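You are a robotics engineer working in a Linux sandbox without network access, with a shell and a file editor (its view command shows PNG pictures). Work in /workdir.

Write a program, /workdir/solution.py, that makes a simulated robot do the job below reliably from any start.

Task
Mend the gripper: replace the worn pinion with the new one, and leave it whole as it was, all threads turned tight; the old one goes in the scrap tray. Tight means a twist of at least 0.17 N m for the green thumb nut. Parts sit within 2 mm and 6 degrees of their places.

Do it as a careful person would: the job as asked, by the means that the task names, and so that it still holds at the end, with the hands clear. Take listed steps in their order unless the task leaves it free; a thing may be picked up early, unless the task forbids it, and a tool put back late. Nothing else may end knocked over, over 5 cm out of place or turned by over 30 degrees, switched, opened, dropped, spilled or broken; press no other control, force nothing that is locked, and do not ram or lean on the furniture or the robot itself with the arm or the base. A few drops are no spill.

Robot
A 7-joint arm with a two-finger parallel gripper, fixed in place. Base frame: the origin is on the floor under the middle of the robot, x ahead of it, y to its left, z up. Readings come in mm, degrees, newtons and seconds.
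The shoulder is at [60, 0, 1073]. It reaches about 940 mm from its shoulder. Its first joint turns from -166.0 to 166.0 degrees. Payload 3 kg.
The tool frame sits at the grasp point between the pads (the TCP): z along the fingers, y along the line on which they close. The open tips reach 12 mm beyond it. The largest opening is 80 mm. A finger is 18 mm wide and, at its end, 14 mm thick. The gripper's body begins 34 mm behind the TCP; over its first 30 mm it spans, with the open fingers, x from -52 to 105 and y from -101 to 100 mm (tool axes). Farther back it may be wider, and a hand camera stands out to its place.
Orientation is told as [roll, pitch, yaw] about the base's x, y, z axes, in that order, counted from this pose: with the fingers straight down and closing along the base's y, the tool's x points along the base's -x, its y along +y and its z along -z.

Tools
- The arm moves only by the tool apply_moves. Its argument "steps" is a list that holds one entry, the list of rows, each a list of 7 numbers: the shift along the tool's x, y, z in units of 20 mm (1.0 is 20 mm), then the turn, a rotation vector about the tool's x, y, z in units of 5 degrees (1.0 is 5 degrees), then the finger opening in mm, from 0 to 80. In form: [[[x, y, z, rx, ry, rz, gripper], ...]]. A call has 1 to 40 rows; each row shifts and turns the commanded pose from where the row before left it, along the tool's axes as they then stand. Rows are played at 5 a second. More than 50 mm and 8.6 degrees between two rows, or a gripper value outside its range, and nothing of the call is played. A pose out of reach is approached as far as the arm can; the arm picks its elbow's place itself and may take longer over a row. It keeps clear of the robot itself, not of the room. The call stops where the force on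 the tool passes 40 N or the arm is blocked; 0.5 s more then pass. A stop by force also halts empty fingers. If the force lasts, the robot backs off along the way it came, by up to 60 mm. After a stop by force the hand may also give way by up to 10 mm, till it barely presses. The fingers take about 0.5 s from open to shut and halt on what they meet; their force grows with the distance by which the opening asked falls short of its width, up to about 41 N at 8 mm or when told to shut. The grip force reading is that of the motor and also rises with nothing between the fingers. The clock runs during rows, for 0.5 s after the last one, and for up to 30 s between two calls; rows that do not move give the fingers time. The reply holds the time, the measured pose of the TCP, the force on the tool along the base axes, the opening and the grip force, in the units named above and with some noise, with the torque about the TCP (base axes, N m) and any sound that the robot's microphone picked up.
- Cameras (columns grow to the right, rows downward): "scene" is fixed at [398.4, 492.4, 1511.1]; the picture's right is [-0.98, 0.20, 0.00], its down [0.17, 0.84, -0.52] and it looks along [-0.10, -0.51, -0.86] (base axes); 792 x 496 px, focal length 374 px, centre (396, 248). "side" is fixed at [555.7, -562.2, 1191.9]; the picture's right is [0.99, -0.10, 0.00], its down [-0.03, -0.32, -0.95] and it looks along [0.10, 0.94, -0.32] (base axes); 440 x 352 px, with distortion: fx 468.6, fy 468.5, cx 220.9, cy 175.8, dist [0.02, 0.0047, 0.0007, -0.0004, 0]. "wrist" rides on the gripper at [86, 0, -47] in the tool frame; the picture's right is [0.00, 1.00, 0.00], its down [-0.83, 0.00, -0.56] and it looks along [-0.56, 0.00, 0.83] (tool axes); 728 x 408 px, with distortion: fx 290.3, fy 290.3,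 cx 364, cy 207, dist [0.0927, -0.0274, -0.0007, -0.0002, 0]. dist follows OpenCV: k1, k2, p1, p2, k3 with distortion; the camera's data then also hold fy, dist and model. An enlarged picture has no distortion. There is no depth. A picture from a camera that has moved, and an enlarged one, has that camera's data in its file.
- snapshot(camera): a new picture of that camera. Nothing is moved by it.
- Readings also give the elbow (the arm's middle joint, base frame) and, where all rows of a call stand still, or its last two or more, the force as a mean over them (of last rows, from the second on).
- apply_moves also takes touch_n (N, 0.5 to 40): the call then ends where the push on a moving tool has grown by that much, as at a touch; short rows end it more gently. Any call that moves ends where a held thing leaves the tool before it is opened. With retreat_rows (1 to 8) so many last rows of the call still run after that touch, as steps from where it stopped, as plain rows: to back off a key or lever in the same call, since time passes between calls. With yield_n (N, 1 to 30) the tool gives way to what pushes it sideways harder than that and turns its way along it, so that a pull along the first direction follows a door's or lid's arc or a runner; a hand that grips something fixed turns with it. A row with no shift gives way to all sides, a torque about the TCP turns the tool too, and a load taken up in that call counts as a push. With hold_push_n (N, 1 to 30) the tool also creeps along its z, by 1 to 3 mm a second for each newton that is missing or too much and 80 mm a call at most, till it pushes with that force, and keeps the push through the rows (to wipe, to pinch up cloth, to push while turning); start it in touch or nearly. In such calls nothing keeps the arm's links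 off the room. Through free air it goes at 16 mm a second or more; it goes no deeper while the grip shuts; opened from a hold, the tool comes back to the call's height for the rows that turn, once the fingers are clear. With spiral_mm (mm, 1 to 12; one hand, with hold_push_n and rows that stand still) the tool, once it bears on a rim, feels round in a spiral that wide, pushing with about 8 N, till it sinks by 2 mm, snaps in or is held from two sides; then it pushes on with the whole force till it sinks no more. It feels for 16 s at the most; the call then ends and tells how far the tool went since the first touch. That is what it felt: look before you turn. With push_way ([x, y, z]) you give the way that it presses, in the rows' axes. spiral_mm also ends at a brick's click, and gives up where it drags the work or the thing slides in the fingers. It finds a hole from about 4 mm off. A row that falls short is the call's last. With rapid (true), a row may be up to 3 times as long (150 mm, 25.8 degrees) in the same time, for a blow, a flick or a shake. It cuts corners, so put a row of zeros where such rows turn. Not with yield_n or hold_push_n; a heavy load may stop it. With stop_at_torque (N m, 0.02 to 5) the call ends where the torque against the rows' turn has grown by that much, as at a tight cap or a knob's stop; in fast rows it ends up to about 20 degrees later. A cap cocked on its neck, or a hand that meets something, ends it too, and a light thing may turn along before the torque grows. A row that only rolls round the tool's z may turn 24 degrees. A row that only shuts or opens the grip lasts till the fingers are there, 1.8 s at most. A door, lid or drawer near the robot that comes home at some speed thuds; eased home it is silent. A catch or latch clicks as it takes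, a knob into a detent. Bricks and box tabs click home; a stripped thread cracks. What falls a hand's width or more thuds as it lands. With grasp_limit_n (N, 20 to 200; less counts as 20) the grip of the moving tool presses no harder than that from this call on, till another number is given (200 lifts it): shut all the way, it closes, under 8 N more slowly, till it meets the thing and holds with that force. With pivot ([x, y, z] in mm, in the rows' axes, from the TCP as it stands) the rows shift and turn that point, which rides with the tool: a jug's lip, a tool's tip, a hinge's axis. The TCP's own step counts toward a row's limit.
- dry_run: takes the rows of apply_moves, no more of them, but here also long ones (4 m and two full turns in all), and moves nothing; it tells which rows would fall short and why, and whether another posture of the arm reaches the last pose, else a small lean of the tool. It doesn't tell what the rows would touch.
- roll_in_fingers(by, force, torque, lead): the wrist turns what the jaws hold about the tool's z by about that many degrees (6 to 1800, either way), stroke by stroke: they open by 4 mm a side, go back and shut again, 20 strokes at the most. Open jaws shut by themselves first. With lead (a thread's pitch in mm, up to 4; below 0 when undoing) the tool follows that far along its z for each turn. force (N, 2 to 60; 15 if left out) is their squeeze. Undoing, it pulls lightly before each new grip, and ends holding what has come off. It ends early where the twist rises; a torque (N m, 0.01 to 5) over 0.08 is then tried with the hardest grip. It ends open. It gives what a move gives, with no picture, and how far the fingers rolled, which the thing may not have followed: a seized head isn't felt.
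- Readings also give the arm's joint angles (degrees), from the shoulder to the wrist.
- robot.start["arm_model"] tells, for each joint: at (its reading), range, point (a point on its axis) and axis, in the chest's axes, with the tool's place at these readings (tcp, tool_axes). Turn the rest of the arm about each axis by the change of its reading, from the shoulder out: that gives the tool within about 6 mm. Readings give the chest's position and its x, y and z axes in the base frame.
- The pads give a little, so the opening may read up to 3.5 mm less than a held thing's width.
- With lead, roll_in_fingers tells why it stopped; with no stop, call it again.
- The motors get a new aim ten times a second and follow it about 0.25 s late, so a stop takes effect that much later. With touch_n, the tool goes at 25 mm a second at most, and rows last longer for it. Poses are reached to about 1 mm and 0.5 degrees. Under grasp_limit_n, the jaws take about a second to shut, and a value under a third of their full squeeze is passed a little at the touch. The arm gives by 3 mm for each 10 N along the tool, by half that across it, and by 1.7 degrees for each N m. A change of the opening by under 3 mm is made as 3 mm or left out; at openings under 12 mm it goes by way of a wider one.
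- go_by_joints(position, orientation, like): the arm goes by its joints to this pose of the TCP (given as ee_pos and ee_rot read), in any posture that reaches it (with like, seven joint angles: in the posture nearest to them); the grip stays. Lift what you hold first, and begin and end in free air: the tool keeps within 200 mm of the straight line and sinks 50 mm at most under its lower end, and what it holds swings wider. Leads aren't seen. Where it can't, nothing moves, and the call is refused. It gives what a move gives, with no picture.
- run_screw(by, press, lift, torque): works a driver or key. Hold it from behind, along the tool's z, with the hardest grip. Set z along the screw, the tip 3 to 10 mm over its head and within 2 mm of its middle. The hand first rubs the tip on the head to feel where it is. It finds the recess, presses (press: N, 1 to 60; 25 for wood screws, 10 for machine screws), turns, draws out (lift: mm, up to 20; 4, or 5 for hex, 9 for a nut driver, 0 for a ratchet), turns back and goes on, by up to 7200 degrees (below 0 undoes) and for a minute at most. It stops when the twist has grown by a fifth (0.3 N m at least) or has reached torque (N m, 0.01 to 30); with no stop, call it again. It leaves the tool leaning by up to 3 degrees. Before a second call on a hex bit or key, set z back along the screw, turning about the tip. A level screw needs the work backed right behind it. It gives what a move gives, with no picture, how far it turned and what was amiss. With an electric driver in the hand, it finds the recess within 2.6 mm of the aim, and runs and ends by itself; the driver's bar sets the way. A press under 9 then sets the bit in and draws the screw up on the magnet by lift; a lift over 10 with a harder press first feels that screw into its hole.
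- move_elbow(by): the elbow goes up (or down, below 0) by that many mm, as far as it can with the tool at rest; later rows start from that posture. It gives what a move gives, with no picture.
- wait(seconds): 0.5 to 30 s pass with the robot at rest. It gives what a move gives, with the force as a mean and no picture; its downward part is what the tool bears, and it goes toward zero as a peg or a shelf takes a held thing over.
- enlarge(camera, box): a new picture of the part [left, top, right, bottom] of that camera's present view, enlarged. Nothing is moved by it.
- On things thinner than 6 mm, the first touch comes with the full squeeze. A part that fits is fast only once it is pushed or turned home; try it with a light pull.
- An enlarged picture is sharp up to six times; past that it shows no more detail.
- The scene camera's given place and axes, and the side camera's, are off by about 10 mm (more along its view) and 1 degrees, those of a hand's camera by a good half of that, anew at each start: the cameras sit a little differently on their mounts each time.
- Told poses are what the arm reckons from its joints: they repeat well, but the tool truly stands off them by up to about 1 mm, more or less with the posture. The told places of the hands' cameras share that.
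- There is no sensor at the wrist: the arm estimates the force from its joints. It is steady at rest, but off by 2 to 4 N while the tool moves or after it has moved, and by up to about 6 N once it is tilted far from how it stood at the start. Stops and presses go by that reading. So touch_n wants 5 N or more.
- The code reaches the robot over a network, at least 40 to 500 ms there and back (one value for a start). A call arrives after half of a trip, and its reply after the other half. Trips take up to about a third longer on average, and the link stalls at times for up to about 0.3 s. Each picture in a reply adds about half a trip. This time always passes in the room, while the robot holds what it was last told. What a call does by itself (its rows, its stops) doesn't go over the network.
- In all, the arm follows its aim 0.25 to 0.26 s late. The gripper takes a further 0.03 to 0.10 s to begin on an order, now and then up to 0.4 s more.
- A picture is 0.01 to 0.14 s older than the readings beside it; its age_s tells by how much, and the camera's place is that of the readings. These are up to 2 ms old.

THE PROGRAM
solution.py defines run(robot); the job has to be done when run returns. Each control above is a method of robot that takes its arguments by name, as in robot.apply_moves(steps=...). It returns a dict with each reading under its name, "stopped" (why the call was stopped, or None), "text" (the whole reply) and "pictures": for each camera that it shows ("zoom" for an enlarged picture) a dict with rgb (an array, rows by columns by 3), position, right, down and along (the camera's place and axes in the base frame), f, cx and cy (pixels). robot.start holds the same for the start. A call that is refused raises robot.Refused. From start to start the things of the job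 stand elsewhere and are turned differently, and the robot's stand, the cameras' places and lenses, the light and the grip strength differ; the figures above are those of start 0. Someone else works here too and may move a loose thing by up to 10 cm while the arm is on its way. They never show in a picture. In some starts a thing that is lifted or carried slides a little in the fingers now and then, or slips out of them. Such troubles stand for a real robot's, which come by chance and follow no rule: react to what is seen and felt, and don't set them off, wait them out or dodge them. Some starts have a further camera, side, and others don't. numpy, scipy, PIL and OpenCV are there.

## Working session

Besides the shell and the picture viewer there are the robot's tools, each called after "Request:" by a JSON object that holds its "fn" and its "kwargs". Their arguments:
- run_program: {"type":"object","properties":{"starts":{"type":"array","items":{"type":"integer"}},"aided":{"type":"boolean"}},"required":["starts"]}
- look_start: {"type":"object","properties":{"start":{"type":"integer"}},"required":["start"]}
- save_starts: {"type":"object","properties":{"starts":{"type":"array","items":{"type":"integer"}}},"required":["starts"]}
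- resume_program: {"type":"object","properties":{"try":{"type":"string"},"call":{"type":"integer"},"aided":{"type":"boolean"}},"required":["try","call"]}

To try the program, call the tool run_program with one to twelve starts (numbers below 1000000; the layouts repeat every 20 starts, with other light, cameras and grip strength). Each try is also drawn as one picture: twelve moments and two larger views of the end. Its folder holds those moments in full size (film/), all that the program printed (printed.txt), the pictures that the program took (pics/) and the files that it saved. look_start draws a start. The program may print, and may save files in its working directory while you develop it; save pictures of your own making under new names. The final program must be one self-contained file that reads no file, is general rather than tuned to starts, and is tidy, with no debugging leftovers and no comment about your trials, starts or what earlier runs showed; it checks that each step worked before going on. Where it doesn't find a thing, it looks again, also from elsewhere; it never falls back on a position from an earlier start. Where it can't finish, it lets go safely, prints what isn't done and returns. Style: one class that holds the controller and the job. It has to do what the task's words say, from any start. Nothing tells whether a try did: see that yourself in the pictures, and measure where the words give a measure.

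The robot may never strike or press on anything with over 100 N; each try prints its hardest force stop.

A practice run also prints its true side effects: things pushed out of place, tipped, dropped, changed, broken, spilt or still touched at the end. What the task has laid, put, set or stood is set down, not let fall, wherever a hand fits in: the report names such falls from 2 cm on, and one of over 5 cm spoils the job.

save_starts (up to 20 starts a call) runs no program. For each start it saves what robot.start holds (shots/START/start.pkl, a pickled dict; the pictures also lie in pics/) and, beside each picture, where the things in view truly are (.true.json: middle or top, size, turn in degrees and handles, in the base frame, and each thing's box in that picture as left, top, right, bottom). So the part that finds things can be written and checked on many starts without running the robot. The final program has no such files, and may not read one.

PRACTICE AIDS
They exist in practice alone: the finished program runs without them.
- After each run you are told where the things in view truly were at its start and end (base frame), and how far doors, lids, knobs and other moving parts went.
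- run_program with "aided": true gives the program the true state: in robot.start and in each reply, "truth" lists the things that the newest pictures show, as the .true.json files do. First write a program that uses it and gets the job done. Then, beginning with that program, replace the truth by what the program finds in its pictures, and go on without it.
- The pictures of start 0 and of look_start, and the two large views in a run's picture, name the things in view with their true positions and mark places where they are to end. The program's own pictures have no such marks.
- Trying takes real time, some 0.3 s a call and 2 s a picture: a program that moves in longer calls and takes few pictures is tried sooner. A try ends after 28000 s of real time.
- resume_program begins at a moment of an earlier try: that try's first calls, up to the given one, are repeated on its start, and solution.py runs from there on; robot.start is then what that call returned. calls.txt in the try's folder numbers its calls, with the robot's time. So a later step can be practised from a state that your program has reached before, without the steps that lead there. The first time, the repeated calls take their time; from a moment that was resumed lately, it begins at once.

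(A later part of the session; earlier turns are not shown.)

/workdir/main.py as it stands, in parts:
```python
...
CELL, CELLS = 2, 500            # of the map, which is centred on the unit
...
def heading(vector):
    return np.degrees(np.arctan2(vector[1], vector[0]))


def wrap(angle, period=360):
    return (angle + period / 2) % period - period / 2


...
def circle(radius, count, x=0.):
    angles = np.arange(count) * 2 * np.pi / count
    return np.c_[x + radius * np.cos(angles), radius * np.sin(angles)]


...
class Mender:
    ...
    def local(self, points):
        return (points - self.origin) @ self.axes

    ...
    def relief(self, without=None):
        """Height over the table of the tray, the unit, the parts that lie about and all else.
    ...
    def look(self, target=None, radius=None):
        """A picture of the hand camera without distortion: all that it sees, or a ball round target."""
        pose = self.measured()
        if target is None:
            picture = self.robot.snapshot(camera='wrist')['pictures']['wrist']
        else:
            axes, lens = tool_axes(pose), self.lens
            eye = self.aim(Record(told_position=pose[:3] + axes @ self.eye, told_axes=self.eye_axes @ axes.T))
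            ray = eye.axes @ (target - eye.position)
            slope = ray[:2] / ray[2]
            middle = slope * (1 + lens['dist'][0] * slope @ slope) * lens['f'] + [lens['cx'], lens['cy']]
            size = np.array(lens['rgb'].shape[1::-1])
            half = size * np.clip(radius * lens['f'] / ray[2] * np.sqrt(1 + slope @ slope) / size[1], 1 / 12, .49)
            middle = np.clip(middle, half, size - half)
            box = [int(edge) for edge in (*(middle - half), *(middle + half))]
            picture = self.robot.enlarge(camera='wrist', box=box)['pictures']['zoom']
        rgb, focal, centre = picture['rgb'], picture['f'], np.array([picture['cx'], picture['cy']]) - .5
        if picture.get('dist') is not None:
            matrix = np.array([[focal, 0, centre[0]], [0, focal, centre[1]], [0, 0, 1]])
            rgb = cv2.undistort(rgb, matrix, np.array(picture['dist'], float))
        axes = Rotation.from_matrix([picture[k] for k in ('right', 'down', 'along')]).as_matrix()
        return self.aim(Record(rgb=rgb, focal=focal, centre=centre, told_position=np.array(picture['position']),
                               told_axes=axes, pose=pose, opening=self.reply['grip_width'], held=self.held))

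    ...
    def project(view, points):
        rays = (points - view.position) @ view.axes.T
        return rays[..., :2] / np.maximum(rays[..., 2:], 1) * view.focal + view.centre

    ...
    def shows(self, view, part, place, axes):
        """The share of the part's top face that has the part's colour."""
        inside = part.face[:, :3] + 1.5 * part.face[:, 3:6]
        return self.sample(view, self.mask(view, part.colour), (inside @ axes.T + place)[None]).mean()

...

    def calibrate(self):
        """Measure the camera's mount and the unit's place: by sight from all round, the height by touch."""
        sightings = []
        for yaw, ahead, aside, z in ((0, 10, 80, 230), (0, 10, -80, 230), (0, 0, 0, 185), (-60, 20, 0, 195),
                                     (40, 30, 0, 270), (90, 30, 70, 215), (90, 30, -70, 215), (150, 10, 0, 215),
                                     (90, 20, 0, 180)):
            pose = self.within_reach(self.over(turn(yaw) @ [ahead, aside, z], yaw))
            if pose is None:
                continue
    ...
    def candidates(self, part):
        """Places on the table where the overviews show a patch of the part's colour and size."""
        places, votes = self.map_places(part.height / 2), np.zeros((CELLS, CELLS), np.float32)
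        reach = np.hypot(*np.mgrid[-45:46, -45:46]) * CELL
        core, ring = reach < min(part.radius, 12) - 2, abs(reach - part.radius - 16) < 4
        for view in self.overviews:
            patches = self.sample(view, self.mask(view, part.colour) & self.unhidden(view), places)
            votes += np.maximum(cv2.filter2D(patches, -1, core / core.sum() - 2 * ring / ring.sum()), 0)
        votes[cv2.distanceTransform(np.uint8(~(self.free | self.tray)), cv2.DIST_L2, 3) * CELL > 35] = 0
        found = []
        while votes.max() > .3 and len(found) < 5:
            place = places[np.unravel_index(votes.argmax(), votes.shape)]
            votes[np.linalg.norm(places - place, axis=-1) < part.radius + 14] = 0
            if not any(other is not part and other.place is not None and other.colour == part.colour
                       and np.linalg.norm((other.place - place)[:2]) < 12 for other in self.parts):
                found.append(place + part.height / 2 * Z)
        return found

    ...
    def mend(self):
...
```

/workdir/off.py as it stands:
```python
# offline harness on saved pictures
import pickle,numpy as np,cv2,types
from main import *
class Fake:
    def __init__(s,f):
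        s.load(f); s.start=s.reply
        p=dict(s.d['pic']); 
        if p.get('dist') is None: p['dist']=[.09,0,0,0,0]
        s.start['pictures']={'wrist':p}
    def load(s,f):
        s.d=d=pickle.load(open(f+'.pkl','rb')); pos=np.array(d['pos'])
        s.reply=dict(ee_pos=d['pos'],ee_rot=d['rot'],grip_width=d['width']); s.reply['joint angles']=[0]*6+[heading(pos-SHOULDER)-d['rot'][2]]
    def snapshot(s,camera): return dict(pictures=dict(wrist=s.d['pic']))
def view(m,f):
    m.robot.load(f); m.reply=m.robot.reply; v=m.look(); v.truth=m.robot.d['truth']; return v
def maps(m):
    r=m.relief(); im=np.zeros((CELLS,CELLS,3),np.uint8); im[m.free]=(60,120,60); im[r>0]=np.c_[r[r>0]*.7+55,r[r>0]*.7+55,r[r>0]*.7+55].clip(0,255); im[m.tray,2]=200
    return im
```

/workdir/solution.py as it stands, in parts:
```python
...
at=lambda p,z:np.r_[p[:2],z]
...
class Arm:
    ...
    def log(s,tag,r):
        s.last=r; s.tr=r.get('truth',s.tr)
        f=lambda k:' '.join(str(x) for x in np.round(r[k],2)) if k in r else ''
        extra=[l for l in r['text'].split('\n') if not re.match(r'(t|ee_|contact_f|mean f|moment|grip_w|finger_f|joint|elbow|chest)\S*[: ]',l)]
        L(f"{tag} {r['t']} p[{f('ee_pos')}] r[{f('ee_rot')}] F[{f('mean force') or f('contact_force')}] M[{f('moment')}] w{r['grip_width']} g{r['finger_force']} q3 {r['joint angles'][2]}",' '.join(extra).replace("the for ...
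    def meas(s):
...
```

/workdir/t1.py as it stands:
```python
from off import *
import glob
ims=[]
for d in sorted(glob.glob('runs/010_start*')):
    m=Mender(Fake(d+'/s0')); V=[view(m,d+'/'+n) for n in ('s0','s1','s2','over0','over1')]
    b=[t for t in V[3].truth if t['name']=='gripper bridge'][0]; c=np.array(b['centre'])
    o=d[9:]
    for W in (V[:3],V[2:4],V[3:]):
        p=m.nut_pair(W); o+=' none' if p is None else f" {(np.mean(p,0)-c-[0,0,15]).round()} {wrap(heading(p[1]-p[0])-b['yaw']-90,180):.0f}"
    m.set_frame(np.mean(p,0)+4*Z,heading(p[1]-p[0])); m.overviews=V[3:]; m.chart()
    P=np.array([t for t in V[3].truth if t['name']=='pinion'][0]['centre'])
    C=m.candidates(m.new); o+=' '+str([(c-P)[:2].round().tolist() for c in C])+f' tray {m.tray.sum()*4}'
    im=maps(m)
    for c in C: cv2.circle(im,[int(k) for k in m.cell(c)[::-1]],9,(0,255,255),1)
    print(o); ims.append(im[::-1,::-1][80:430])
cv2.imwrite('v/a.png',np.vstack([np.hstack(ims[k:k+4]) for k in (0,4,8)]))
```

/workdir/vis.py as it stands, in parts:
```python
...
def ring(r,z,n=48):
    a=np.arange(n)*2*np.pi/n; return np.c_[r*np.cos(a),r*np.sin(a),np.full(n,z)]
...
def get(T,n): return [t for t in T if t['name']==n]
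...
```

View /workdir/v/a.png

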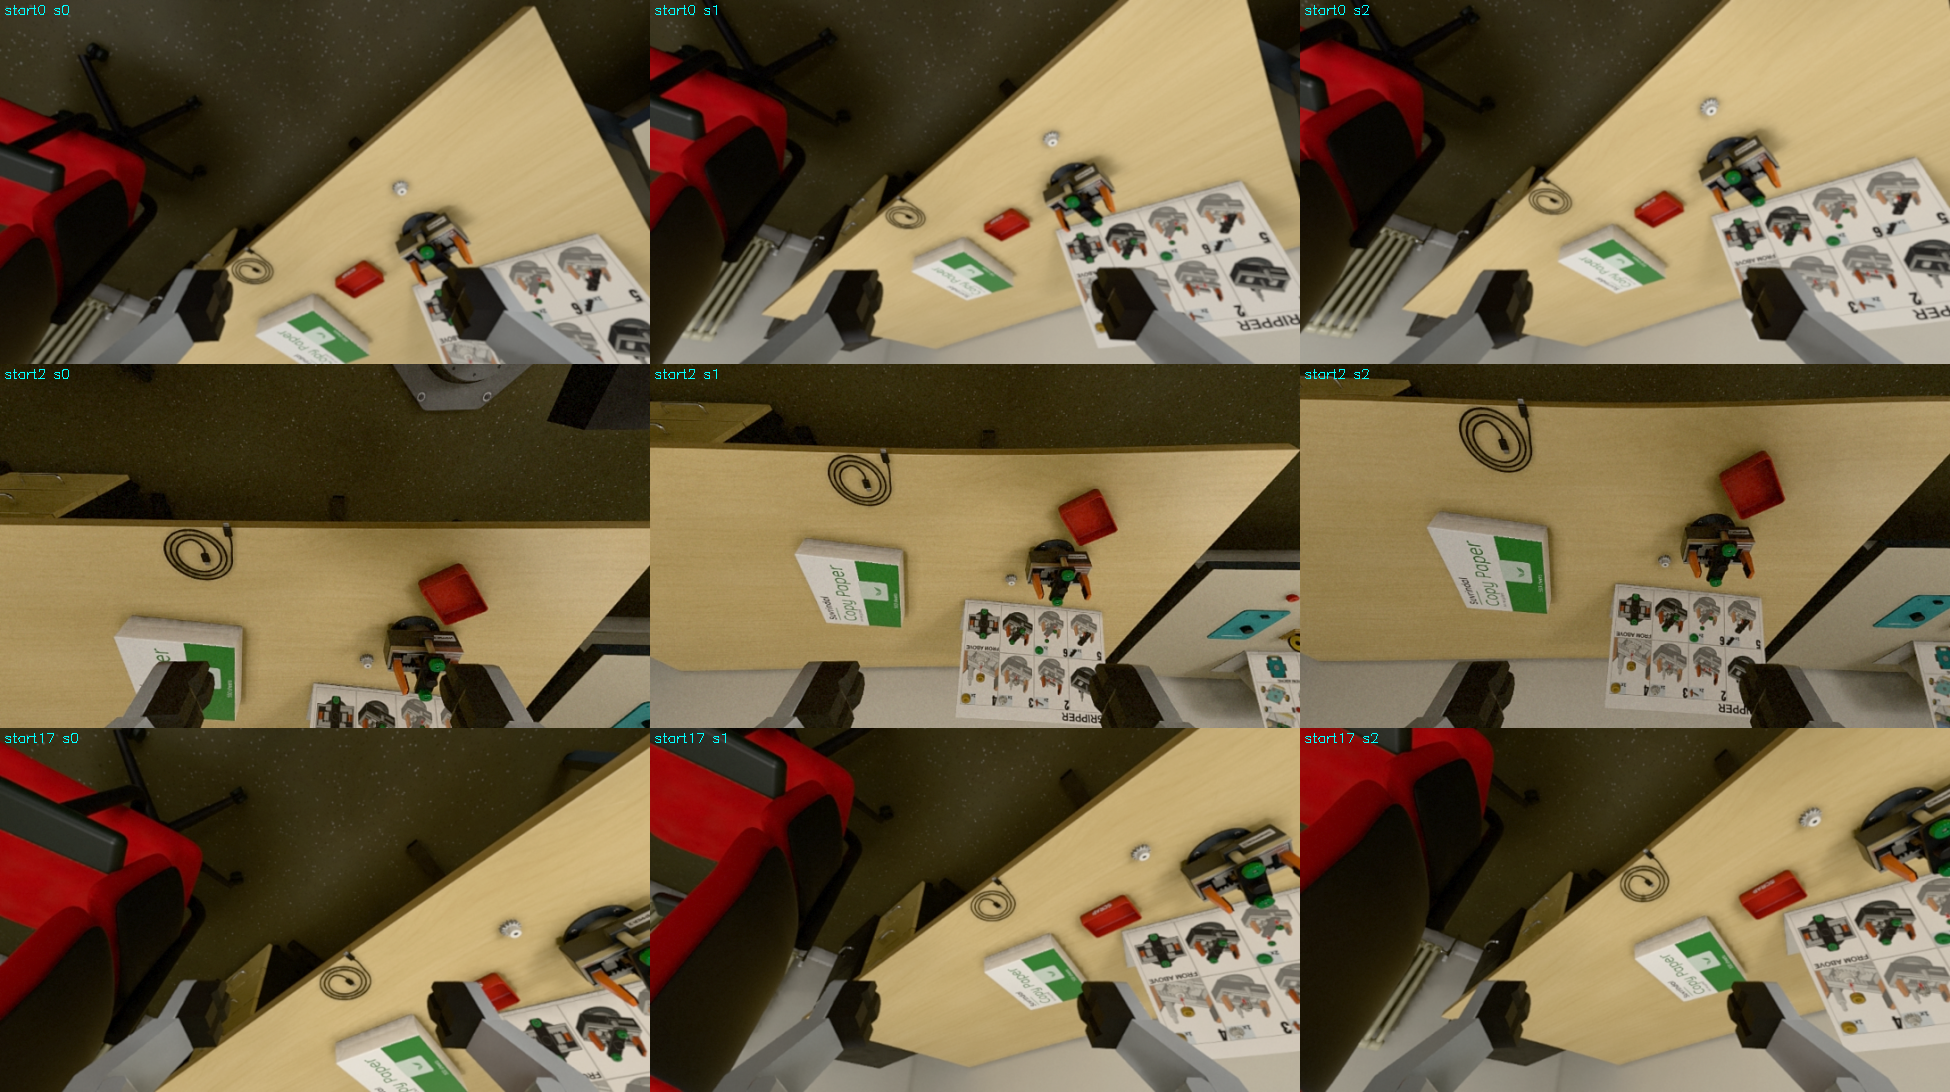

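```bash
cd /workdir && sed -i "s/grip_width=d\['width'\]/grip_width=d.get('width',80)/" off.py && time python t1.py
```

```text
start0 none [-6.  1.  4.] 0 [-2.  4. -2.] 0 [[-3.0, -0.0], [583.0, -63.0], [421.0, -246.0], [611.0, -49.0], [554.0, -71.0]] tray 8072
start13 none [ 3.  2. -3.] 0 [-5. -6. 11.] 0 [[-4.0, -10.0], [603.0, -142.0], [154.0, 79.0], [377.0, -344.0], [573.0, -150.0]] tray 8012
start15 [-3. -4.  7.] 1 none [ 1. -1.  6.] 0 [[621.0, 5.0], [-1.0, -6.0], [593.0, -7.0], [404.0, -199.0], [43.0, 441.0]] tray 7772
start16 [ 5.  0. -7.] 5 [ 1.  2. -3.] 0 [ 1.  1. -4.] 0 [[-3.0, -1.0], [582.0, -148.0], [381.0, -349.0], [552.0, -155.0], [337.0, -294.0]] tray 8144
start17 none [  7.   5. -18.] -0 [ -3.  -1. -10.] -0 [[3.0, 4.0], [-79.0, 539.0], [512.0, 32.0], [36.0, 661.0], [388.0, 61.0]] tray 8208
start19 none [ 4. -0. -8.] -0 [ 1. -3. -2.] -0 [[-1.0, -6.0], [603.0, -317.0], [435.0, -264.0], [399.0, -515.0], [574.0, -328.0]] tray 8128
start2 [-5.  2.  9.] -0 [-3.  3.  8.] 0 [1. 4. 4.] 0 [[-3.0, 1.0], [182.0, -339.0], [-112.0, -339.0], [154.0, -327.0], [-102.0, -269.0]] tray 8692
start3 none [0. 1. 3.] -0 [-1. -1.  6.] -0 [[-4.0, -4.0], [542.0, -274.0], [341.0, -466.0], [569.0, -258.0], [460.0, -324.0]] tray 8364
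start5 [-15.   2.  10.] 0 [  7.  15. -23.] 0 [-9. -4.  6.] 0 [[80.0, 257.0], [485.0, 94.0], [-14.0, -5.0], [272.0, -109.0], [457.0, 83.0]] tray 8308
start6 none [ 1.  3. -3.] -0 [ 1.  4. -5.] -0 [[-2.0, 1.0], [536.0, -293.0], [346.0, 71.0], [294.0, 123.0], [253.0, 153.0]] tray 8312
start8 none [  2.   2. -14.] -0 [  1.   3. -15.] -0 [[713.0, -155.0], [-5.0, -0.0], [523.0, -375.0], [594.0, -115.0], [713.0, 4.0]] tray 9076
start9 [ 6.  2. -8.] -0 [ 2.  1. -3.] -0 [ 1.  3. -5.] -0 [[-3.0, 1.0], [549.0, -279.0], [342.0, -488.0], [521.0, -290.0], [298.0, -430.0]] tray 8344
real	0m8.637s
user	0m7.375s
sys	0m1.920s
```

View /workdir/v/a.png

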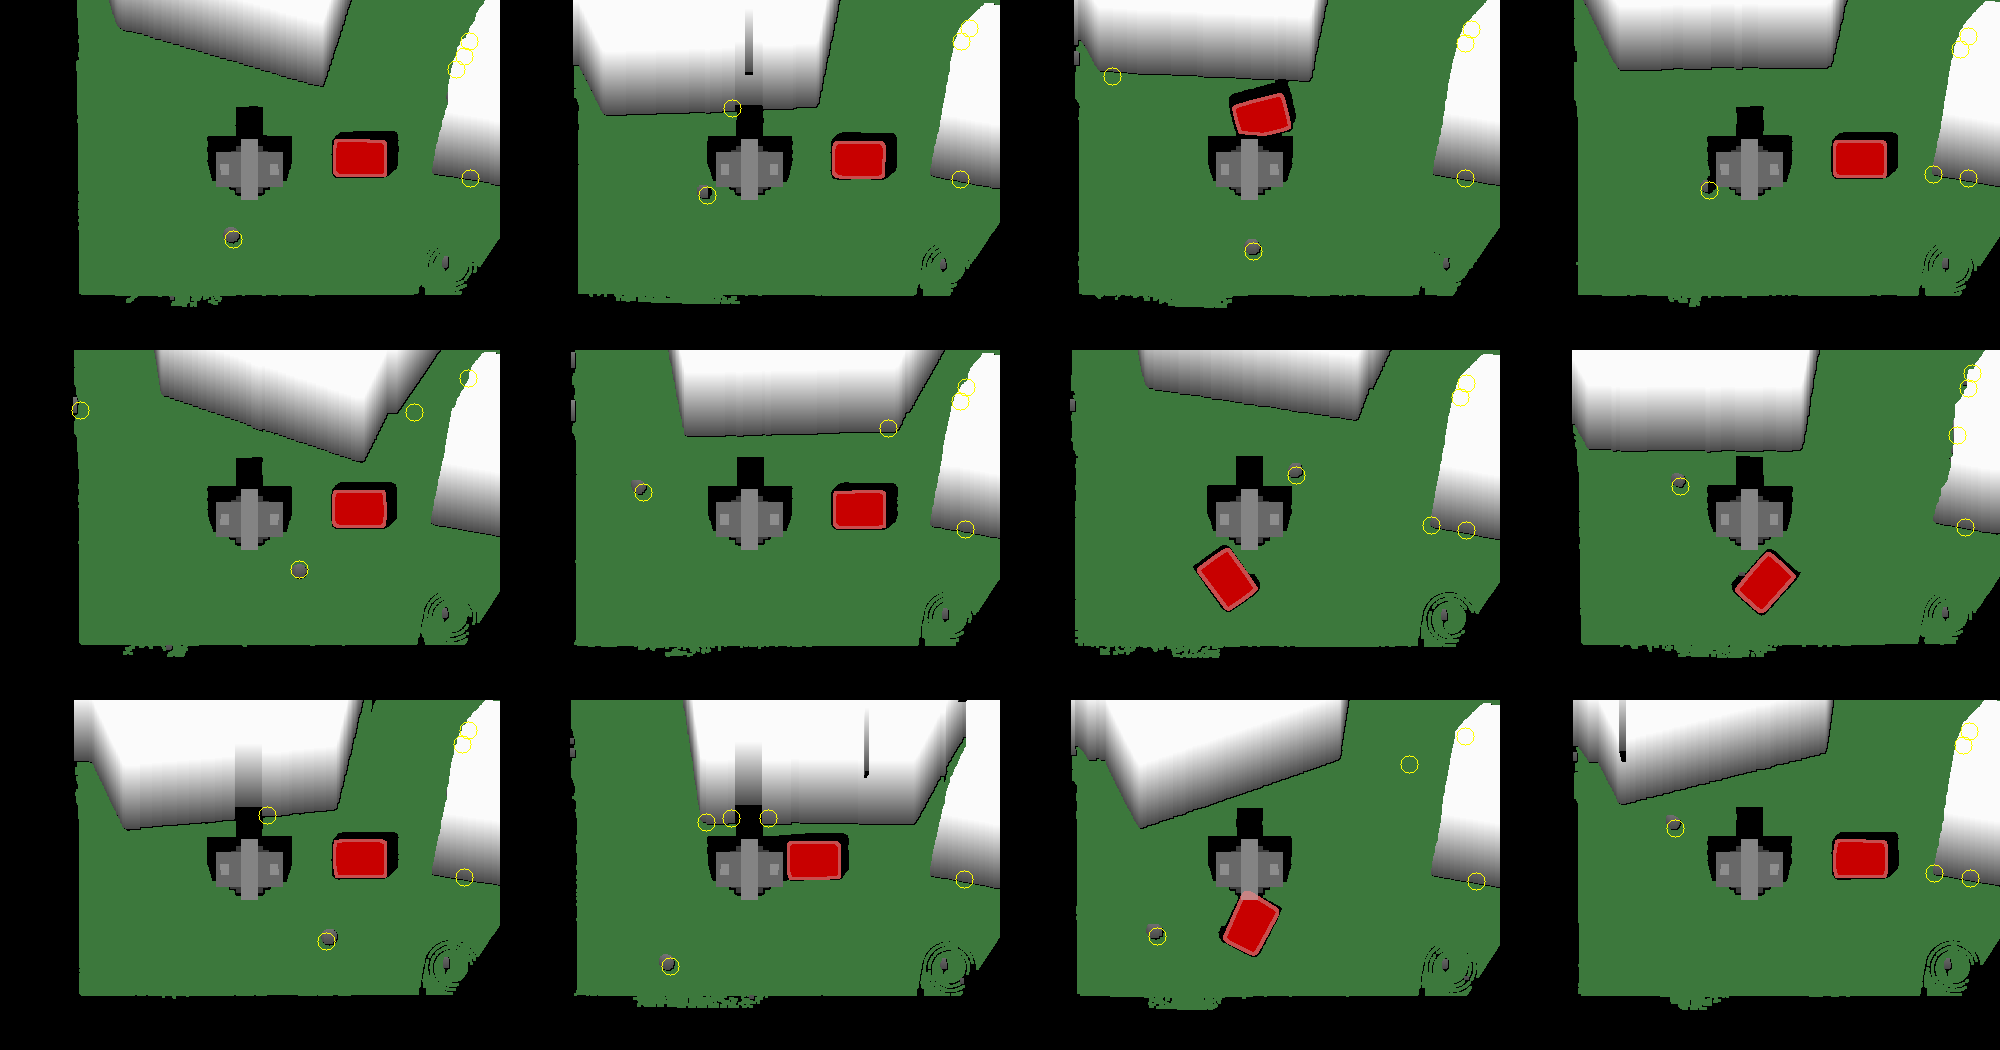

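```bash
cd /workdir && df -h . | tail -1; du -sh runs; ls runs/012_start35/pics | head -8; cat runs/012_start35/pics/$(ls runs/012_start35/pics | grep json | head -1) | cut -c1-600; python - <<'E'
s=open('main.py').read()
s=s.replace("""        votes[cv2.distanceTransform(np.uint8(~(self.free | self.tray)), cv2.DIST_L2, 3) * CELL > 35] = 0
""","""        votes *= (1 - cv2.filter2D(np.float32(self.blocked), -1, ring / ring.sum())) ** 2
        votes[cv2.distanceTransform(np.uint8(~(self.free | self.tray)), cv2.DIST_L2, 3) * CELL > 35] = 0
        votes *= np.clip(2.2 - np.linalg.norm(places - self.origin, axis=-1) / 250, .3, 1)
""")
open('main.py','w').write(s)
E
python t1.py | cut -c1-8,50-
cat > dev.py <<'E'


# ======== development wrapper (not part of the final program)
import pickle, re, time, traceback
def L(*a):
    with open('log.txt', 'a') as f: print(*a, file=f)
def F(x, n=1): return ' '.join(f'{v:.{n}f}' for v in np.ravel(x))
import sys
def who(k=2, n=2):
    f, o = sys._getframe(k), []
    while f and len(o) < n:
        if f.f_code.co_name not in ('play', 'move', '<genexpr>', 'w', 'call', 'look'): o.append(f.f_code.co_name)
        f = f.f_back
    return '<'.join(o)
class Spy:
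    def __init__(s, robot): s.r = robot; s.start = robot.start; s.m = None; s.n = 0; s.truth = robot.start.get('truth'); s.t = 0; s.Refused = robot.Refused
    def __getattr__(s, name):
        def call(**kw):
            r = getattr(s.r, name)(**kw); s.n += 1
            if r.get('truth'): s.truth = r['truth']
            if 'ee_pos' in r and name not in ('snapshot', 'enlarge'):
                s.t = r['t']; m = s.m
                p = m.local(np.array(r['ee_pos'])) if m.origin is not None else r['ee_pos']
                extra = ' '.join(l for l in r['text'].split('\n') if not re.match(r'(t|ee_|contact_f|mean f|moment|grip_w|finger_f|joint|elbow|chest)\S*[: ]', l))
                extra = extra.replace("the force on the tool changed by as much as was asked; the commanded pose now lies on the row's line, as far along as the tool got", 'TOUCH')
                L(f"#{s.n} {r['t']:.0f}s {who()} [{F(p)}] [{F(r['ee_rot'])}] F[{F(r.get('mean force', r['contact_force']))}] Mz{r['moment'][2]} w{r['grip_width']} g{r['finger_force']:.0f} {extra}")
            return r
        return call
class Dev(Mender):
    def __init__(s, robot):
        spy = Spy(robot); spy.m = s; s.metas = []; s.hook = None
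        super().__init__(spy)
    def look(s, target=None, radius=None):
        v = super().look(target, radius); v.n = s.robot.n; v.tag = who(2, 2); v.truth = s.robot.truth
        cv2.imwrite(f'v{v.n:03d}.jpg', v.rgb[..., ::-1], [cv2.IMWRITE_JPEG_QUALITY, 97])
        meta = {k: (x.name if k == 'held' and x else x) for k, x in vars(v).items() if k != 'rgb'}
        meta.update(origin=None if s.origin is None else s.origin.copy(), yaw=s.yaw, mount=s.mount.copy(), table=s.table_colour, target=target)
        with open('views.pkl', 'ab') as f: pickle.dump(meta, f)
        L(f'#{v.n} look {v.tag}')
        return v
    def match(s, view, model, place, axes, freedoms, band=1.):
        r = super().match(view, model, place, axes, freedoms, band); w = who(2, 1)
        if w != 'calibrate':
            part = [p for p in s.parts if p.face is model]; t = ''
            if part and view.truth:
                c = r[0] - r[1][:, 2] * part[0].height / 2
                T = min((t for t in view.truth if 'centre' in t), key=lambda t: np.linalg.norm(t['centre'] - c))
                t = f"col {max(s.shows(view, p, r[0], r[1]) for p in part):.2f} err[{F((c - T['centre']) @ s.axes)}] tilt{T['tilt']}" + (f" yawerr {wrap(heading(r[1][:, 0]) - T['yaw'] - 90, part[0].period):.1f}" if part[0].period else '')
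            L(f"   match {w} v{view.n} at[{F(s.local(r[0]), 2)}] d[{F((r[0] - place) @ s.axes, 2)}] yaw {wrap(heading(r[1][:, 0]) - s.yaw):.1f} score {r[2]:.2f} {t}")
            im = view.rgb[..., ::-1].copy()
            for q in s.project(view, model[:, :3] @ r[1].T + r[0]): cv2.circle(im, np.int32(q * 4).tolist(), 6, (255, 0, 255), -1, cv2.LINE_AA, 2)
            cv2.imwrite(f'm{view.n:03d}_{w}.jpg', im)
        return r
    def adjust(s, sightings, known):
        r = super().adjust(sightings, known); L(f'   adjust n{len(sightings)} med {r:.2f} mount {F(s.mount, 2)} origin {F(s.origin)} yaw {s.yaw:.2f} score {min(getattr(x, "score", 0) for x in sightings):.2f}'); return r
    def chart(s):
        super().chart(); r = s.relief(); im = np.zeros((CELLS, CELLS, 3), np.uint8); im[s.free] = (60, 120, 60); im[r > 0] = (r[r > 0] * .7 + 55).clip(0, 255)[:, None]; im[s.tray, 2] = 200
        cv2.imwrite(f'map{s.robot.n:03d}.png', im[::-1, ::-1])
    def tell(s):
        if s.robot.truth and s.origin is not None:
            L('   TRUTH', '; '.join(f"{t['name'].split()[-1]} {F(s.local(np.array(t['centre'])))} y{wrap(t['yaw'] - s.yaw + 90):.0f} t{t['tilt']}" for t in s.robot.truth if 'centre' in t and 'USB' not in t['name'] and 'leaf' not in t['name']))
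def stage(name, tell=False):
    def w(s, *a, **k):
        arg = ' '.join(x.name for x in a if hasattr(x, 'name')); L(f'== {name} {arg}')
        r = getattr(Mender, name)(s, *a, **k)
        if r is not None: L(f'   {name} ->', re.sub(r'\s+', ' ', str(np.round(r, 2) if isinstance(r, np.ndarray) else [F(s.local(x), 0) for x in r] if isinstance(r, list) else getattr(r, 'over', r)))[:200])
        if tell: s.tell()
        return r
    if hasattr(Mender, name): setattr(Dev, name, w)
for n in 'calibrate remove fit screw_on pick lay_aside scrap thread_on tighten candidates grasp_pose locate stand_up centre_jaws'.split(): stage(n)
for n in 'jaw_places look_at_seat'.split(): stage(n, True)
def run(robot):
    m = Dev(robot)
    if 'prepare' in globals(): prepare(m)
    t0 = time.process_time()
    try: m.mend(); print('END', end=' ')
    except Exception as e:
        L(traceback.format_exc()); print('FAIL', repr(e)[:150], end=' ')
    print(f'calls {m.robot.n} t {m.robot.t:.0f} cpu {time.process_time() - t0:.0f}')
E
cat > mk.sh <<'E'
#!/bin/bash
cd /workdir; cat main.py dev.py $@ > solution.py; python -m pyflakes main.py 2>/dev/null; python -c "import solution" && wc -l main.py
E
chmod +x mk.sh; ./mk.sh
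```

```text
/dev/vda        252G  2.8G   79G   4% /
1.3G	runs
000_scene.json
000_scene.png
000_side.json
000_side.png
000_wrist.json
000_wrist.png
002_wrist.json
002_wrist.png
{"position": [230.8, 641.7, 1357.5], "right": [-0.6102, -0.7922, 0.0], "down": [-0.3365, 0.2592, -0.9053], "along": [0.7172, -0.5524, -0.4248], "f": 351.8, "cx": 396.0, "cy": 248.0, "age_s": 0.031}
start0 n0, -0.0]] tray 8072
start13 .0, -10.0], [-63.0, 289.0]] tray 8012
start15 .0, -6.0], [-53.0, 429.0]] tray 7772
start16 -4.] 0 [[-3.0, -1.0]] tray 8144
start17  -0 [[3.0, 4.0], [-79.0, 539.0], [390.0, 58.0]] tray 8208
start19 -4.0, 0.0]] tray 8128
start2 [] 0 [[-3.0, 1.0], [20.0, 437.0]] tray 8692
start3 n, -3.0]] tray 8364
start5 [ -4.  6.] 0 [[-14.0, -5.0], [79.0, 256.0]] tray 8308
start6 n2.0, 1.0]] tray 8312
start8 n-0 [[-5.0, 2.0], [591.0, -112.0]] tray 9076
start9 [ -5.] -0 [[0.0, 4.0], [-110.0, 157.0]] tray 8344
955 main.py
```

Request:
{"fn": "run_program", "kwargs": {"starts": [0,4,16], "aided": true}}

```text
start 0: the program ran to its end; ended at 609 s after 302 calls; force stops 1, the hardest at 57 N; side effects: gr bridge is still touched; picture: runs/013_start0/film.png
truly, at the start (base frame, mm): gripper jaw middle [752.0, 327.0, 811.0], turned -45.0 degrees; gripper jaw middle [726.0, 331.0, 811.0], turned 135.0 degrees; pinion middle [619.0, 256.0, 731.0], turned 42.0 degrees; gripper bridge middle [739.0, 329.0, 810.0], turned -45.0 degrees; green thumb nut middle [705.0, 295.0, 822.0], turned -45.0 degrees; green thumb nut middle [773.0, 363.0, 822.0], turned -45.0 degrees; worn pinion middle [739.0, 329.0, 789.0], turned -45.0 degrees; scrap top [909.0, 187.0, 724.0], turned -45.0 degrees
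truly, at the end (base frame, mm): gripper jaw middle [752.0, 327.0, 811.0], turned -45.0 degrees; gripper jaw middle [726.0, 331.0, 811.0], turned 135.0 degrees; pinion middle [739.0, 329.0, 789.0], turned 135.0 degrees; gripper bridge middle [740.0, 329.0, 810.0], turned 135.0 degrees; green thumb nut middle [705.0, 295.0, 822.0], turned 13.0 degrees; green thumb nut middle [773.0, 363.0, 823.0], turned -114.0 degrees; worn pinion middle [922.0, 183.0, 735.0], turned 2.0 degrees; scrap top [909.0, 188.0, 724.0], turned -45.0 degrees; gripper leaflet middle [935.0, 566.0, 853.0], turned -61.0 degrees; scrap tray middle [909.0, 188.0, 734.0], turned -45.0 degrees
FAIL RuntimeError('the hand met something') calls 302 t 609 cpu 18

start 4: the program ran to its end; ended at 581 s after 317 calls; force stops 0; side effects: none; picture: runs/013_start4/film.png
truly, at the start (base frame, mm): gripper jaw middle [646.0, 220.0, 811.0], turned -45.0 degrees; gripper jaw middle [620.0, 225.0, 811.0], turned 135.0 degrees; pinion middle [746.0, 169.0, 731.0], turned 63.0 degrees; gripper bridge middle [633.0, 223.0, 810.0], turned -45.0 degrees; green thumb nut middle [599.0, 189.0, 822.0], turned -45.0 degrees; green thumb nut middle [667.0, 257.0, 822.0], turned -45.0 degrees; worn pinion middle [633.0, 223.0, 789.0], turned -45.0 degrees; scrap top [803.0, 81.0, 724.0], turned -45.0 degrees
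truly, at the end (base frame, mm): gripper jaw middle [646.0, 220.0, 811.0], turned -45.0 degrees; gripper jaw middle [620.0, 225.0, 811.0], turned 135.0 degrees; pinion middle [633.0, 223.0, 789.0], turned 83.0 degrees; gripper bridge middle [633.0, 223.0, 810.0], turned 135.0 degrees; green thumb nut middle [599.0, 189.0, 822.0], turned 4.0 degrees; green thumb nut middle [667.0, 257.0, 822.0], turned -19.0 degrees; worn pinion middle [811.0, 67.0, 735.0], turned -85.0 degrees; scrap top [803.0, 81.0, 724.0], turned -45.0 degrees; scrap tray middle [803.0, 81.0, 734.0], turned -45.0 degrees
END calls 317 t 581 cpu 18

start 16: the program ran to its end; ended at 430 s after 223 calls; force stops 0; side effects: none; picture: runs/013_start16/film.png
truly, at the start (base frame, mm): gripper jaw middle [575.0, 291.0, 811.0], turned -45.0 degrees; gripper jaw middle [549.0, 296.0, 811.0], turned 135.0 degrees; pinion middle [479.0, 323.0, 731.0], turned -115.0 degrees; brass collar middle [562.0, 294.0, 804.0], turned -45.0 degrees; gripper bridge middle [562.0, 294.0, 810.0], turned -45.0 degrees; green thumb nut middle [528.0, 260.0, 822.0], turned -45.0 degrees; green thumb nut middle [596.0, 328.0, 822.0], turned -45.0 degrees; worn pinion middle [562.0, 294.0, 789.0], turned -45.0 degrees; scrap top [732.0, 152.0, 724.0], turned -45.0 degrees
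truly, at the end (base frame, mm): gripper jaw middle [575.0, 291.0, 811.0], turned -45.0 degrees; gripper jaw middle [549.0, 296.0, 811.0], turned 135.0 degrees; pinion middle [479.0, 323.0, 731.0], turned -115.0 degrees; brass collar middle [425.0, 265.0, 724.0], turned -144.0 degrees; gripper bridge middle [494.0, 468.0, 740.0], turned -43.0 degrees; green thumb nut middle [472.0, 198.0, 726.0], turned -141.0 degrees; green thumb nut middle [709.0, 299.0, 726.0], turned -150.0 degrees; worn pinion middle [746.0, 140.0, 735.0], turned -49.0 degrees; scrap top [732.0, 152.0, 724.0], turned -45.0 degrees; scrap tray middle [732.0, 152.0, 734.0], turned -45.0 degrees; gripper leaflet middle [733.0, 535.0, 853.0], turned -44.0 degrees
FAIL RuntimeError('the new pinion could not be taken') calls 223 t 429 cpu 30
```

```bash
cd /workdir; grep -E "==|match|adjust|->|TRUTH" runs/013_start4/log.txt | cut -c1-170
```

```text
== calibrate 
   adjust n18 med 0.20 mount -1.60 0.96 -1.27 -0.06 0.43 0.39 origin 632.3 222.6 722.6 yaw 45.10 score 0.00
   adjust n18 med 0.20 mount -1.60 -0.43 0.75 -0.06 0.44 0.39 origin 632.3 222.6 720.2 yaw 45.10 score 0.00
   adjust n18 med 0.18 mount -1.61 -0.04 -0.07 0.01 0.44 0.39 origin 632.4 222.5 720.2 yaw 45.04 score 0.59
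   adjust n18 med 0.16 mount -1.68 0.06 -0.17 0.02 0.46 0.38 origin 632.4 222.6 720.2 yaw 45.04 score 0.59
== candidates new pinion
   candidates -> ['48 -120 22', '180 80 22', '-10 -378 22']
== jaw_places 
   match jaw_places v34 at[0.00 -48.24 124.00] d[0.00 0.06 0.00] yaw 0.0 score 0.68 
   match jaw_places v34 at[0.00 49.14 124.00] d[0.00 0.84 0.00] yaw 0.0 score 0.67 
   jaw_places -> [-48.24 49.14]
   TRUTH jaw 7.8 -11.4 90.8 y-0 t0; jaw -7.0 10.5 90.8 y180 t0; pinion 42.4 -118.2 10.8 y108 t0; bridge 0.7 -0.1 89.8 y-0 t0; nut -47.3 -0.1 101.8 y-0 t0; nut 48.8 -0.2 1
== remove near nut
== lay_aside 
   match check_hold v68 at[-132.43 -3.90 41.97] d[-0.13 0.74 0.44] yaw -148.4 score 0.42 col 1.00 err[1.1 0.4 -0.3] tilt0
== remove far nut
== lay_aside 
   match check_hold v105 at[123.80 -51.73 43.21] d[-0.04 -0.09 1.25] yaw -5.2 score 0.35 col 1.00 err[-0.6 0.1 -0.1] tilt0
== remove bridge
== lay_aside 
   match check_hold v119 at[-68.40 172.16 69.88] d[0.09 0.00 1.78] yaw 1.5 score 0.32 col 0.55 err[0.0 -0.3 0.1] tilt0 yawerr 0.5
== remove collar
== lay_aside 
   match check_hold v133 at[-100.42 -99.56 39.27] d[-0.45 0.14 1.97] yaw 73.3 score 0.63 col 0.75 err[0.0 0.2 -0.0] tilt0
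== remove worn pinion
== scrap 
   match check_hold v148 at[15.78 -234.77 68.68] d[-0.48 0.40 2.37] yaw 62.9 score 0.31 col 0.99 err[-0.4 0.1 -0.1] tilt0 yawerr 0.0
== jaw_places 
   match jaw_places v156 at[0.00 -47.64 124.00] d[0.00 0.66 0.00] yaw 0.0 score 0.66 
   match jaw_places v156 at[-0.00 49.27 124.00] d[-0.00 0.97 0.00] yaw 0.0 score 0.67 
   jaw_places -> [-47.64 49.27]
   TRUTH jaw 7.8 -11.4 90.8 y-0 t0; jaw -7.0 10.5 90.8 y180 t0; pinion 42.4 -118.2 10.8 y108 t0; bridge -68.4 172.5 19.8 y1 t0; nut -133.6 -4.3 5.8 y-85 t0; nut 124.4 -51
== fit new pinion
== pick new pinion
== locate new pinion
   match inspect v159 at[41.51 -117.48 22.00] d[-6.49 2.52 0.00] yaw 5.2 score 0.67 col 1.00 err[-0.9 0.8 0.2] tilt0 yawerr 0.1
== grasp_pose new pinion
   grasp_pose -> [744.85 168.92 746.7 0. 0. 123.86]
   match pick v164 at[41.81 -117.65 22.00] d[0.31 -0.18 0.00] yaw 5.2 score 0.40 col 0.87 err[-0.6 0.6 0.2] tilt0 yawerr 0.1
== thread_on 
   match check_hold v169 at[-0.23 0.40 156.85] d[-0.15 -0.02 2.16] yaw 25.6 score 0.38 col 0.62 err[-0.2 -0.2 0.1] tilt0 yawerr 0.5
   thread_on -> True
== look_at_seat new pinion
   match look_at_seat v176 at[-0.00 0.25 80.81] d[-0.00 0.25 -5.19] yaw 103.0 score 0.52 col 0.99 err[-0.7 0.4 1.0] tilt0 yawerr 0.7
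   look_at_seat -> 0.8125
   TRUTH jaw 7.8 -11.4 90.8 y-0 t0; jaw -7.0 10.5 90.8 y180 t0; pinion 0.7 -0.1 68.8 y128 t0; bridge -68.4 172.5 19.8 y1 t0; nut -133.6 -4.3 5.8 y-85 t0; nut 124.4 -51.8 
== jaw_places 
   match jaw_places v178 at[-0.00 -48.71 124.00] d[-0.00 -0.41 0.00] yaw 0.0 score 0.68 
   match jaw_places v178 at[-0.00 48.55 124.00] d[-0.00 0.25 0.00] yaw 0.0 score 0.68 
   jaw_places -> [-48.71 48.55]
   TRUTH jaw 7.8 -11.4 90.8 y-0 t0; jaw -7.0 10.5 90.8 y180 t0; pinion 0.7 -0.1 68.8 y128 t0; bridge -68.4 172.5 19.8 y1 t0; nut -133.6 -4.3 5.8 y-85 t0; nut 124.4 -51.8 
== fit collar
== pick collar
== locate collar
   match inspect v181 at[-101.64 -99.34 9.00] d[-1.16 0.43 0.00] yaw 73.3 score 0.37 col 1.00 err[-1.9 1.1 0.7] tilt0
== grasp_pose collar
   grasp_pose -> [630.86 80.45 733.7 0. 0. 58.02]
   match pick v186 at[-100.05 -99.60 9.00] d[1.59 -0.27 0.00] yaw 73.3 score 0.52 col 1.00 err[-0.3 0.9 0.7] tilt0
== thread_on 
   match check_hold v191 at[-0.07 -0.19 144.67] d[0.03 -0.00 3.47] yaw 150.3 score 0.51 col 1.00 err[-0.8 -1.5 1.4] tilt0
   thread_on -> True
== look_at_seat collar
   match look_at_seat v198 at[0.00 0.66 89.16] d[0.00 0.66 -5.84] yaw 90.0 score 0.48 col 0.96 err[-0.7 0.8 0.9] tilt0
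   look_at_seat -> 0.15625
   TRUTH jaw 7.8 -11.4 90.8 y-0 t0; jaw -7.0 10.5 90.8 y180 t0; pinion 0.7 -0.1 68.8 y128 t0; collar 0.7 -0.1 83.8 y60 t0; bridge -68.4 172.5 19.8 y1 t0; nut -133.6 -4.3 
== fit bridge
== pick bridge
== locate bridge
   match inspect v200 at[-68.06 173.69 40.00] d[0.13 1.46 0.00] yaw 1.6 score 0.53 col 0.79 err[0.4 1.2 0.2] tilt0 yawerr 0.7
== grasp_pose bridge
   grasp_pose -> [461.4 297.14 760.2 0. 0. -43.33]
   match pick v205 at[-67.75 173.16 40.00] d[0.31 -0.53 0.00] yaw 1.6 score 0.20 col 0.57 err[0.7 0.7 0.2] tilt0 yawerr 0.7
== locate bridge
   match inspect v208 at[-68.52 172.56 40.00] d[-0.46 -1.13 0.00] yaw 1.4 score 0.50 col 0.53 err[-0.1 0.1 0.2] tilt0 yawerr 0.5
== grasp_pose bridge
   grasp_pose -> [461.87 296.02 760.2 0. 0. -43.55]
   match pick v212 at[-69.01 173.05 40.00] d[-0.49 0.49 0.00] yaw 1.4 score 0.25 col 0.82 err[-0.6 0.6 0.2] tilt0 yawerr 0.5
== thread_on 
   match check_hold v217 at[0.01 0.86 174.12] d[-0.37 0.00 1.22] yaw 179.5 score 0.29 col 0.58 err[-0.1 0.2 0.3] tilt0 yawerr -0.4
   thread_on -> True
== look_at_seat bridge
   match look_at_seat v224 at[-0.00 0.84 109.72] d[-0.00 0.84 -6.28] yaw 0.5 score 0.58 col 0.87 err[-0.7 1.0 -0.1] tilt0 yawerr 0.5
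   look_at_seat -> -0.28125
   TRUTH jaw 7.8 -11.4 90.8 y-0 t0; jaw -7.0 10.5 90.8 y180 t0; pinion 0.7 -0.1 68.8 y128 t0; bridge 0.7 -0.1 89.8 y180 t0; nut -133.6 -4.3 5.8 y-85 t0; nut 124.4 -51.8 5
== screw_on near nut
== pick near nut
== locate near nut
   match inspect v227 at[-133.69 -3.38 13.00] d[-1.13 -0.33 0.00] yaw -148.9 score 0.59 col 1.00 err[-0.1 0.9 0.7] tilt0
== grasp_pose near nut
   grasp_pose -> [540.32 125.58 734.7 0. 0. 34.65]
   match pick v232 at[-133.47 -3.69 13.00] d[0.22 -0.31 0.00] yaw -148.9 score 0.46 col 1.00 err[0.2 0.6 0.7] tilt0
== thread_on 
   match check_hold v236 at[-47.81 1.13 138.17] d[0.15 0.38 2.87] yaw 19.7 score 0.45 col 1.00 err[0.2 0.5 0.9] tilt0
   thread_on -> True
== tighten near nut
== look_at_seat near nut
   match look_at_seat v269 at[-48.00 0.37 108.34] d[-0.00 0.38 -6.66] yaw 90.0 score 0.53 col 1.00 err[-0.7 0.5 0.0] tilt0
   look_at_seat -> -0.65625
   TRUTH jaw 7.8 -11.4 90.8 y-0 t0; jaw -7.0 10.5 90.8 y180 t0; pinion 0.7 -0.1 68.8 y128 t0; bridge 0.7 -0.1 89.8 y180 t0; nut -47.3 -0.1 101.8 y49 t0; nut 124.4 -51.8 5
== screw_on far nut
== pick far nut
== locate far nut
   match inspect v272 at[124.10 -51.55 13.00] d[-0.26 0.46 0.00] yaw -5.2 score 0.60 col 1.00 err[-0.3 0.3 0.7] tilt0
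== grasp_pose far nut
   grasp_pose -> [756.56 273.95 734.7 0. 0. 201.47]
   match pick v277 at[124.52 -51.75 13.00] d[0.42 -0.20 0.00] yaw -5.2 score 0.51 col 1.00 err[0.1 0.1 0.7] tilt0
== thread_on 
   match check_hold v281 at[47.58 0.03 137.09] d[0.00 0.00 2.19] yaw 0.1 score 0.36 col 1.00 err[-0.5 0.9 -0.2] tilt0
   thread_on -> True
== tighten far nut
== look_at_seat far nut
   match look_at_seat v314 at[48.00 0.28 108.56] d[-0.00 0.28 -6.44] yaw 90.0 score 0.57 col 1.00 err[-0.8 0.4 0.3] tilt0
   look_at_seat -> -0.4375
   TRUTH jaw 7.8 -11.4 90.8 y-0 t0; jaw -7.0 10.5 90.8 y180 t0; pinion 0.7 -0.1 68.8 y128 t0; bridge 0.7 -0.1 89.8 y180 t0; nut -47.3 -0.1 101.8 y49 t0; nut 48.8 -0.2 101
== jaw_places 
   match jaw_places v316 at[-0.00 -48.71 124.00] d[-0.00 -0.41 0.00] yaw 0.0 score 0.68 
   match jaw_places v316 at[0.00 48.77 124.00] d[0.00 0.47 0.00] yaw 0.0 score 0.68 
   jaw_places -> [-48.71 48.77]
   TRUTH jaw 7.8 -11.4 90.8 y-0 t0; jaw -7.0 10.5 90.8 y180 t0; pinion 0.7 -0.1 68.8 y128 t0; bridge 0.7 -0.1 89.8 y180 t0; nut -47.3 -0.1 101.8 y49 t0; nut 48.8 -0.2 101
```

```bash
cd /workdir; tail -42 runs/013_start0/log.txt | grep -v "^  File\|^    \|^ *\^" | cut -c1-200; sed -n '/== fit new/,$p' runs/013_start16/log.txt | head -24 | cut -c1-170
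```

```text
#281 548s feel<thread_on [46.3 0.5 114.6] [0.1 0.0 -149.3] F[-1.7 -2.3 5.4] Mz0.06 w22.5 g41 
   thread_on -> True
#282 552s spin<screw_on [46.8 -0.8 113.7] [0.4 0.0 -67.2] F[5.8 -1.3 3.2] Mz0.02 w22.5 g41 
#283 553s screw_on<mend [46.3 -0.2 110.7] [0.4 0.0 -67.0] F[0.6 -1.7 -0.2] Mz0.11 w32.4 g0 
#284 557s spin<screw_on [46.8 -0.0 110.5] [0.2 0.1 -149.0] F[-0.3 -0.7 2.0] Mz0.07 w32.4 g0 
#285 560s spin<screw_on [47.4 0.3 110.0] [0.1 0.2 -67.6] F[5.7 1.9 1.6] Mz0.13 w22.5 g40 
#286 562s screw_on<mend [46.6 -0.2 110.1] [0.0 0.2 -67.3] F[0.5 -1.2 0.5] Mz-0.05 w32.7 g0 
#287 566s spin<screw_on [46.6 0.4 110.3] [0.4 0.1 -148.9] F[0.4 -1.0 0.1] Mz0.04 w32.7 g0 
#288 569s spin<screw_on [47.2 -0.7 109.2] [0.4 0.1 -67.6] F[5.4 0.2 0.9] Mz0.04 w23.0 g41 
#289 571s screw_on<mend [46.6 -0.0 109.1] [0.4 0.1 -67.2] F[-0.3 -0.9 0.4] Mz0.01 w32.9 g0 
#290 574s spin<screw_on [46.7 0.5 108.7] [0.2 0.1 -148.8] F[-0.8 -1.0 1.2] Mz0.12 w32.9 g0 
#291 578s spin<screw_on [47.0 -0.5 108.4] [0.1 -0.1 -67.5] F[5.1 -0.3 1.0] Mz-0.03 w23.0 g41 
#292 580s screw_on<mend [46.5 0.4 108.4] [0.0 -0.1 -67.2] F[-0.6 -2.3 0.3] Mz-0.03 w32.9 g0 
#293 583s spin<screw_on [46.2 0.4 107.9] [0.3 0.2 -149.3] F[-0.3 -1.4 1.0] Mz0.01 w32.9 g0 
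#294 587s spin<screw_on [46.9 -1.1 107.7] [0.2 0.0 -67.5] F[5.0 0.2 0.8] Mz0.02 w22.5 g41 
#295 589s screw_on<mend [47.0 0.6 108.0] [0.2 0.0 -67.2] F[-0.5 -1.9 0.7] Mz0.03 w32.4 g0 
#296 592s spin<screw_on [47.2 0.1 107.6] [0.2 0.1 -148.6] F[1.1 -1.9 6.1] Mz0.13 w32.4 g0 
#297 596s spin<screw_on [47.1 -0.9 107.7] [0.3 0.2 -67.3] F[5.9 0.8 0.4] Mz-0.02 w22.5 g41 
#298 597s screw_on<mend [46.4 -0.1 107.8] [0.2 0.1 -67.4] F[0.7 -3.4 2.7] Mz0.04 w32.7 g0 
#299 601s spin<screw_on [46.6 0.6 107.7] [0.1 0.2 -148.7] F[0.3 -2.6 3.4] Mz0.04 w32.4 g0 
#300 605s spin<screw_on [47.2 -0.2 107.7] [0.2 0.0 -67.6] F[5.1 0.9 2.8] Mz-0.03 w22.8 g41 
#301 606s screw_on<mend [47.0 0.1 107.7] [0.2 0.0 -67.4] F[2.5 0.1 4.2] Mz0.03 w32.4 g0 
#302 609s spin<screw_on [48.1 21.3 107.4] [1.0 -1.4 135.2] F[2.2 1.1 3.3] Mz0.02 w32.2 g0 stops so far: 1, the hardest at 57 N stopped in row 12: the force on the tool passed its limit at 57 N (the re
Traceback (most recent call last):
RuntimeError: the hand met something

== fit new pinion
== pick new pinion
== locate new pinion
#159 326s travel<look_down [1.8 113.3 149.2] [0.0 0.2 78.4] F[2.1 1.8 -0.3] Mz-0.03 w50.0 g0 
#160 327s travel<look_down [1.9 113.3 120.2] [0.0 0.1 78.3] F[-0.4 0.7 1.2] Mz0.01 w50.0 g0 
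#161 look look_down<inspect
   match inspect v161 at[-38.00 79.90 22.00] d[2.00 -6.10 0.00] yaw 6.7 score 0.66 col 1.00 err[-0.1 0.4 0.4] tilt0 yawerr -0.5
== grasp_pose new pinion
   grasp_pose -> [478.64 323.15 749.35 0. -21. -2.34]
#162 330s travel<pick [0.9 113.6 150.0] [0.1 0.1 78.2] F[0.9 1.5 -0.9] Mz-0.14 w50.0 g0 
#163 333s travel<pick [-37.8 80.0 150.7] [-0.2 -20.8 -2.5] F[0.0 1.1 -0.3] Mz0.0 w30.0 g0 
#164 334s travel<pick [-37.9 79.5 92.1] [0.2 -21.2 -2.5] F[0.0 1.8 0.4] Mz-0.16 w30.0 g0 
#165 337s feel<pick [-38.3 80.0 37.2] [0.2 -21.2 -2.5] F[1.1 1.6 0.8] Mz-0.17 w30.0 g0 
#166 339s feel<pick [-38.3 80.2 28.7] [0.1 -21.1 -2.5] F[0.3 2.0 0.7] Mz-0.19 w30.0 g0 
#167 look pick<fit
   match pick v167 at[-35.14 76.75 22.00] d[2.86 -3.15 0.00] yaw 6.7 score 0.19 col 0.73 err[2.7 -2.8 0.4] tilt0 yawerr -0.5
== locate new pinion
#168 341s travel<look_down [-38.7 80.5 117.5] [0.2 -21.1 -2.4] F[-0.3 0.3 -1.0] Mz-0.15 w30.0 g0 
#169 342s travel<look_down [-23.9 65.4 120.4] [-0.1 0.0 -2.1] F[1.7 1.3 0.2] Mz-0.12 w50.0 g0 
#170 look look_down<inspect
   match inspect v170 at[-38.10 79.94 22.00] d[-0.10 0.03 0.00] yaw 6.9 score 0.59 col 1.00 err[-0.2 0.4 0.4] tilt0 yawerr -0.4
== grasp_pose new pinion
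   grasp_pose -> [478.54 323.1 749.35 0. -21. -2.33]
#171 346s travel<pick [-39.1 79.8 118.6] [0.1 -21.0 -2.5] F[0.7 2.2 0.0] Mz-0.22 w30.0 g0 
```

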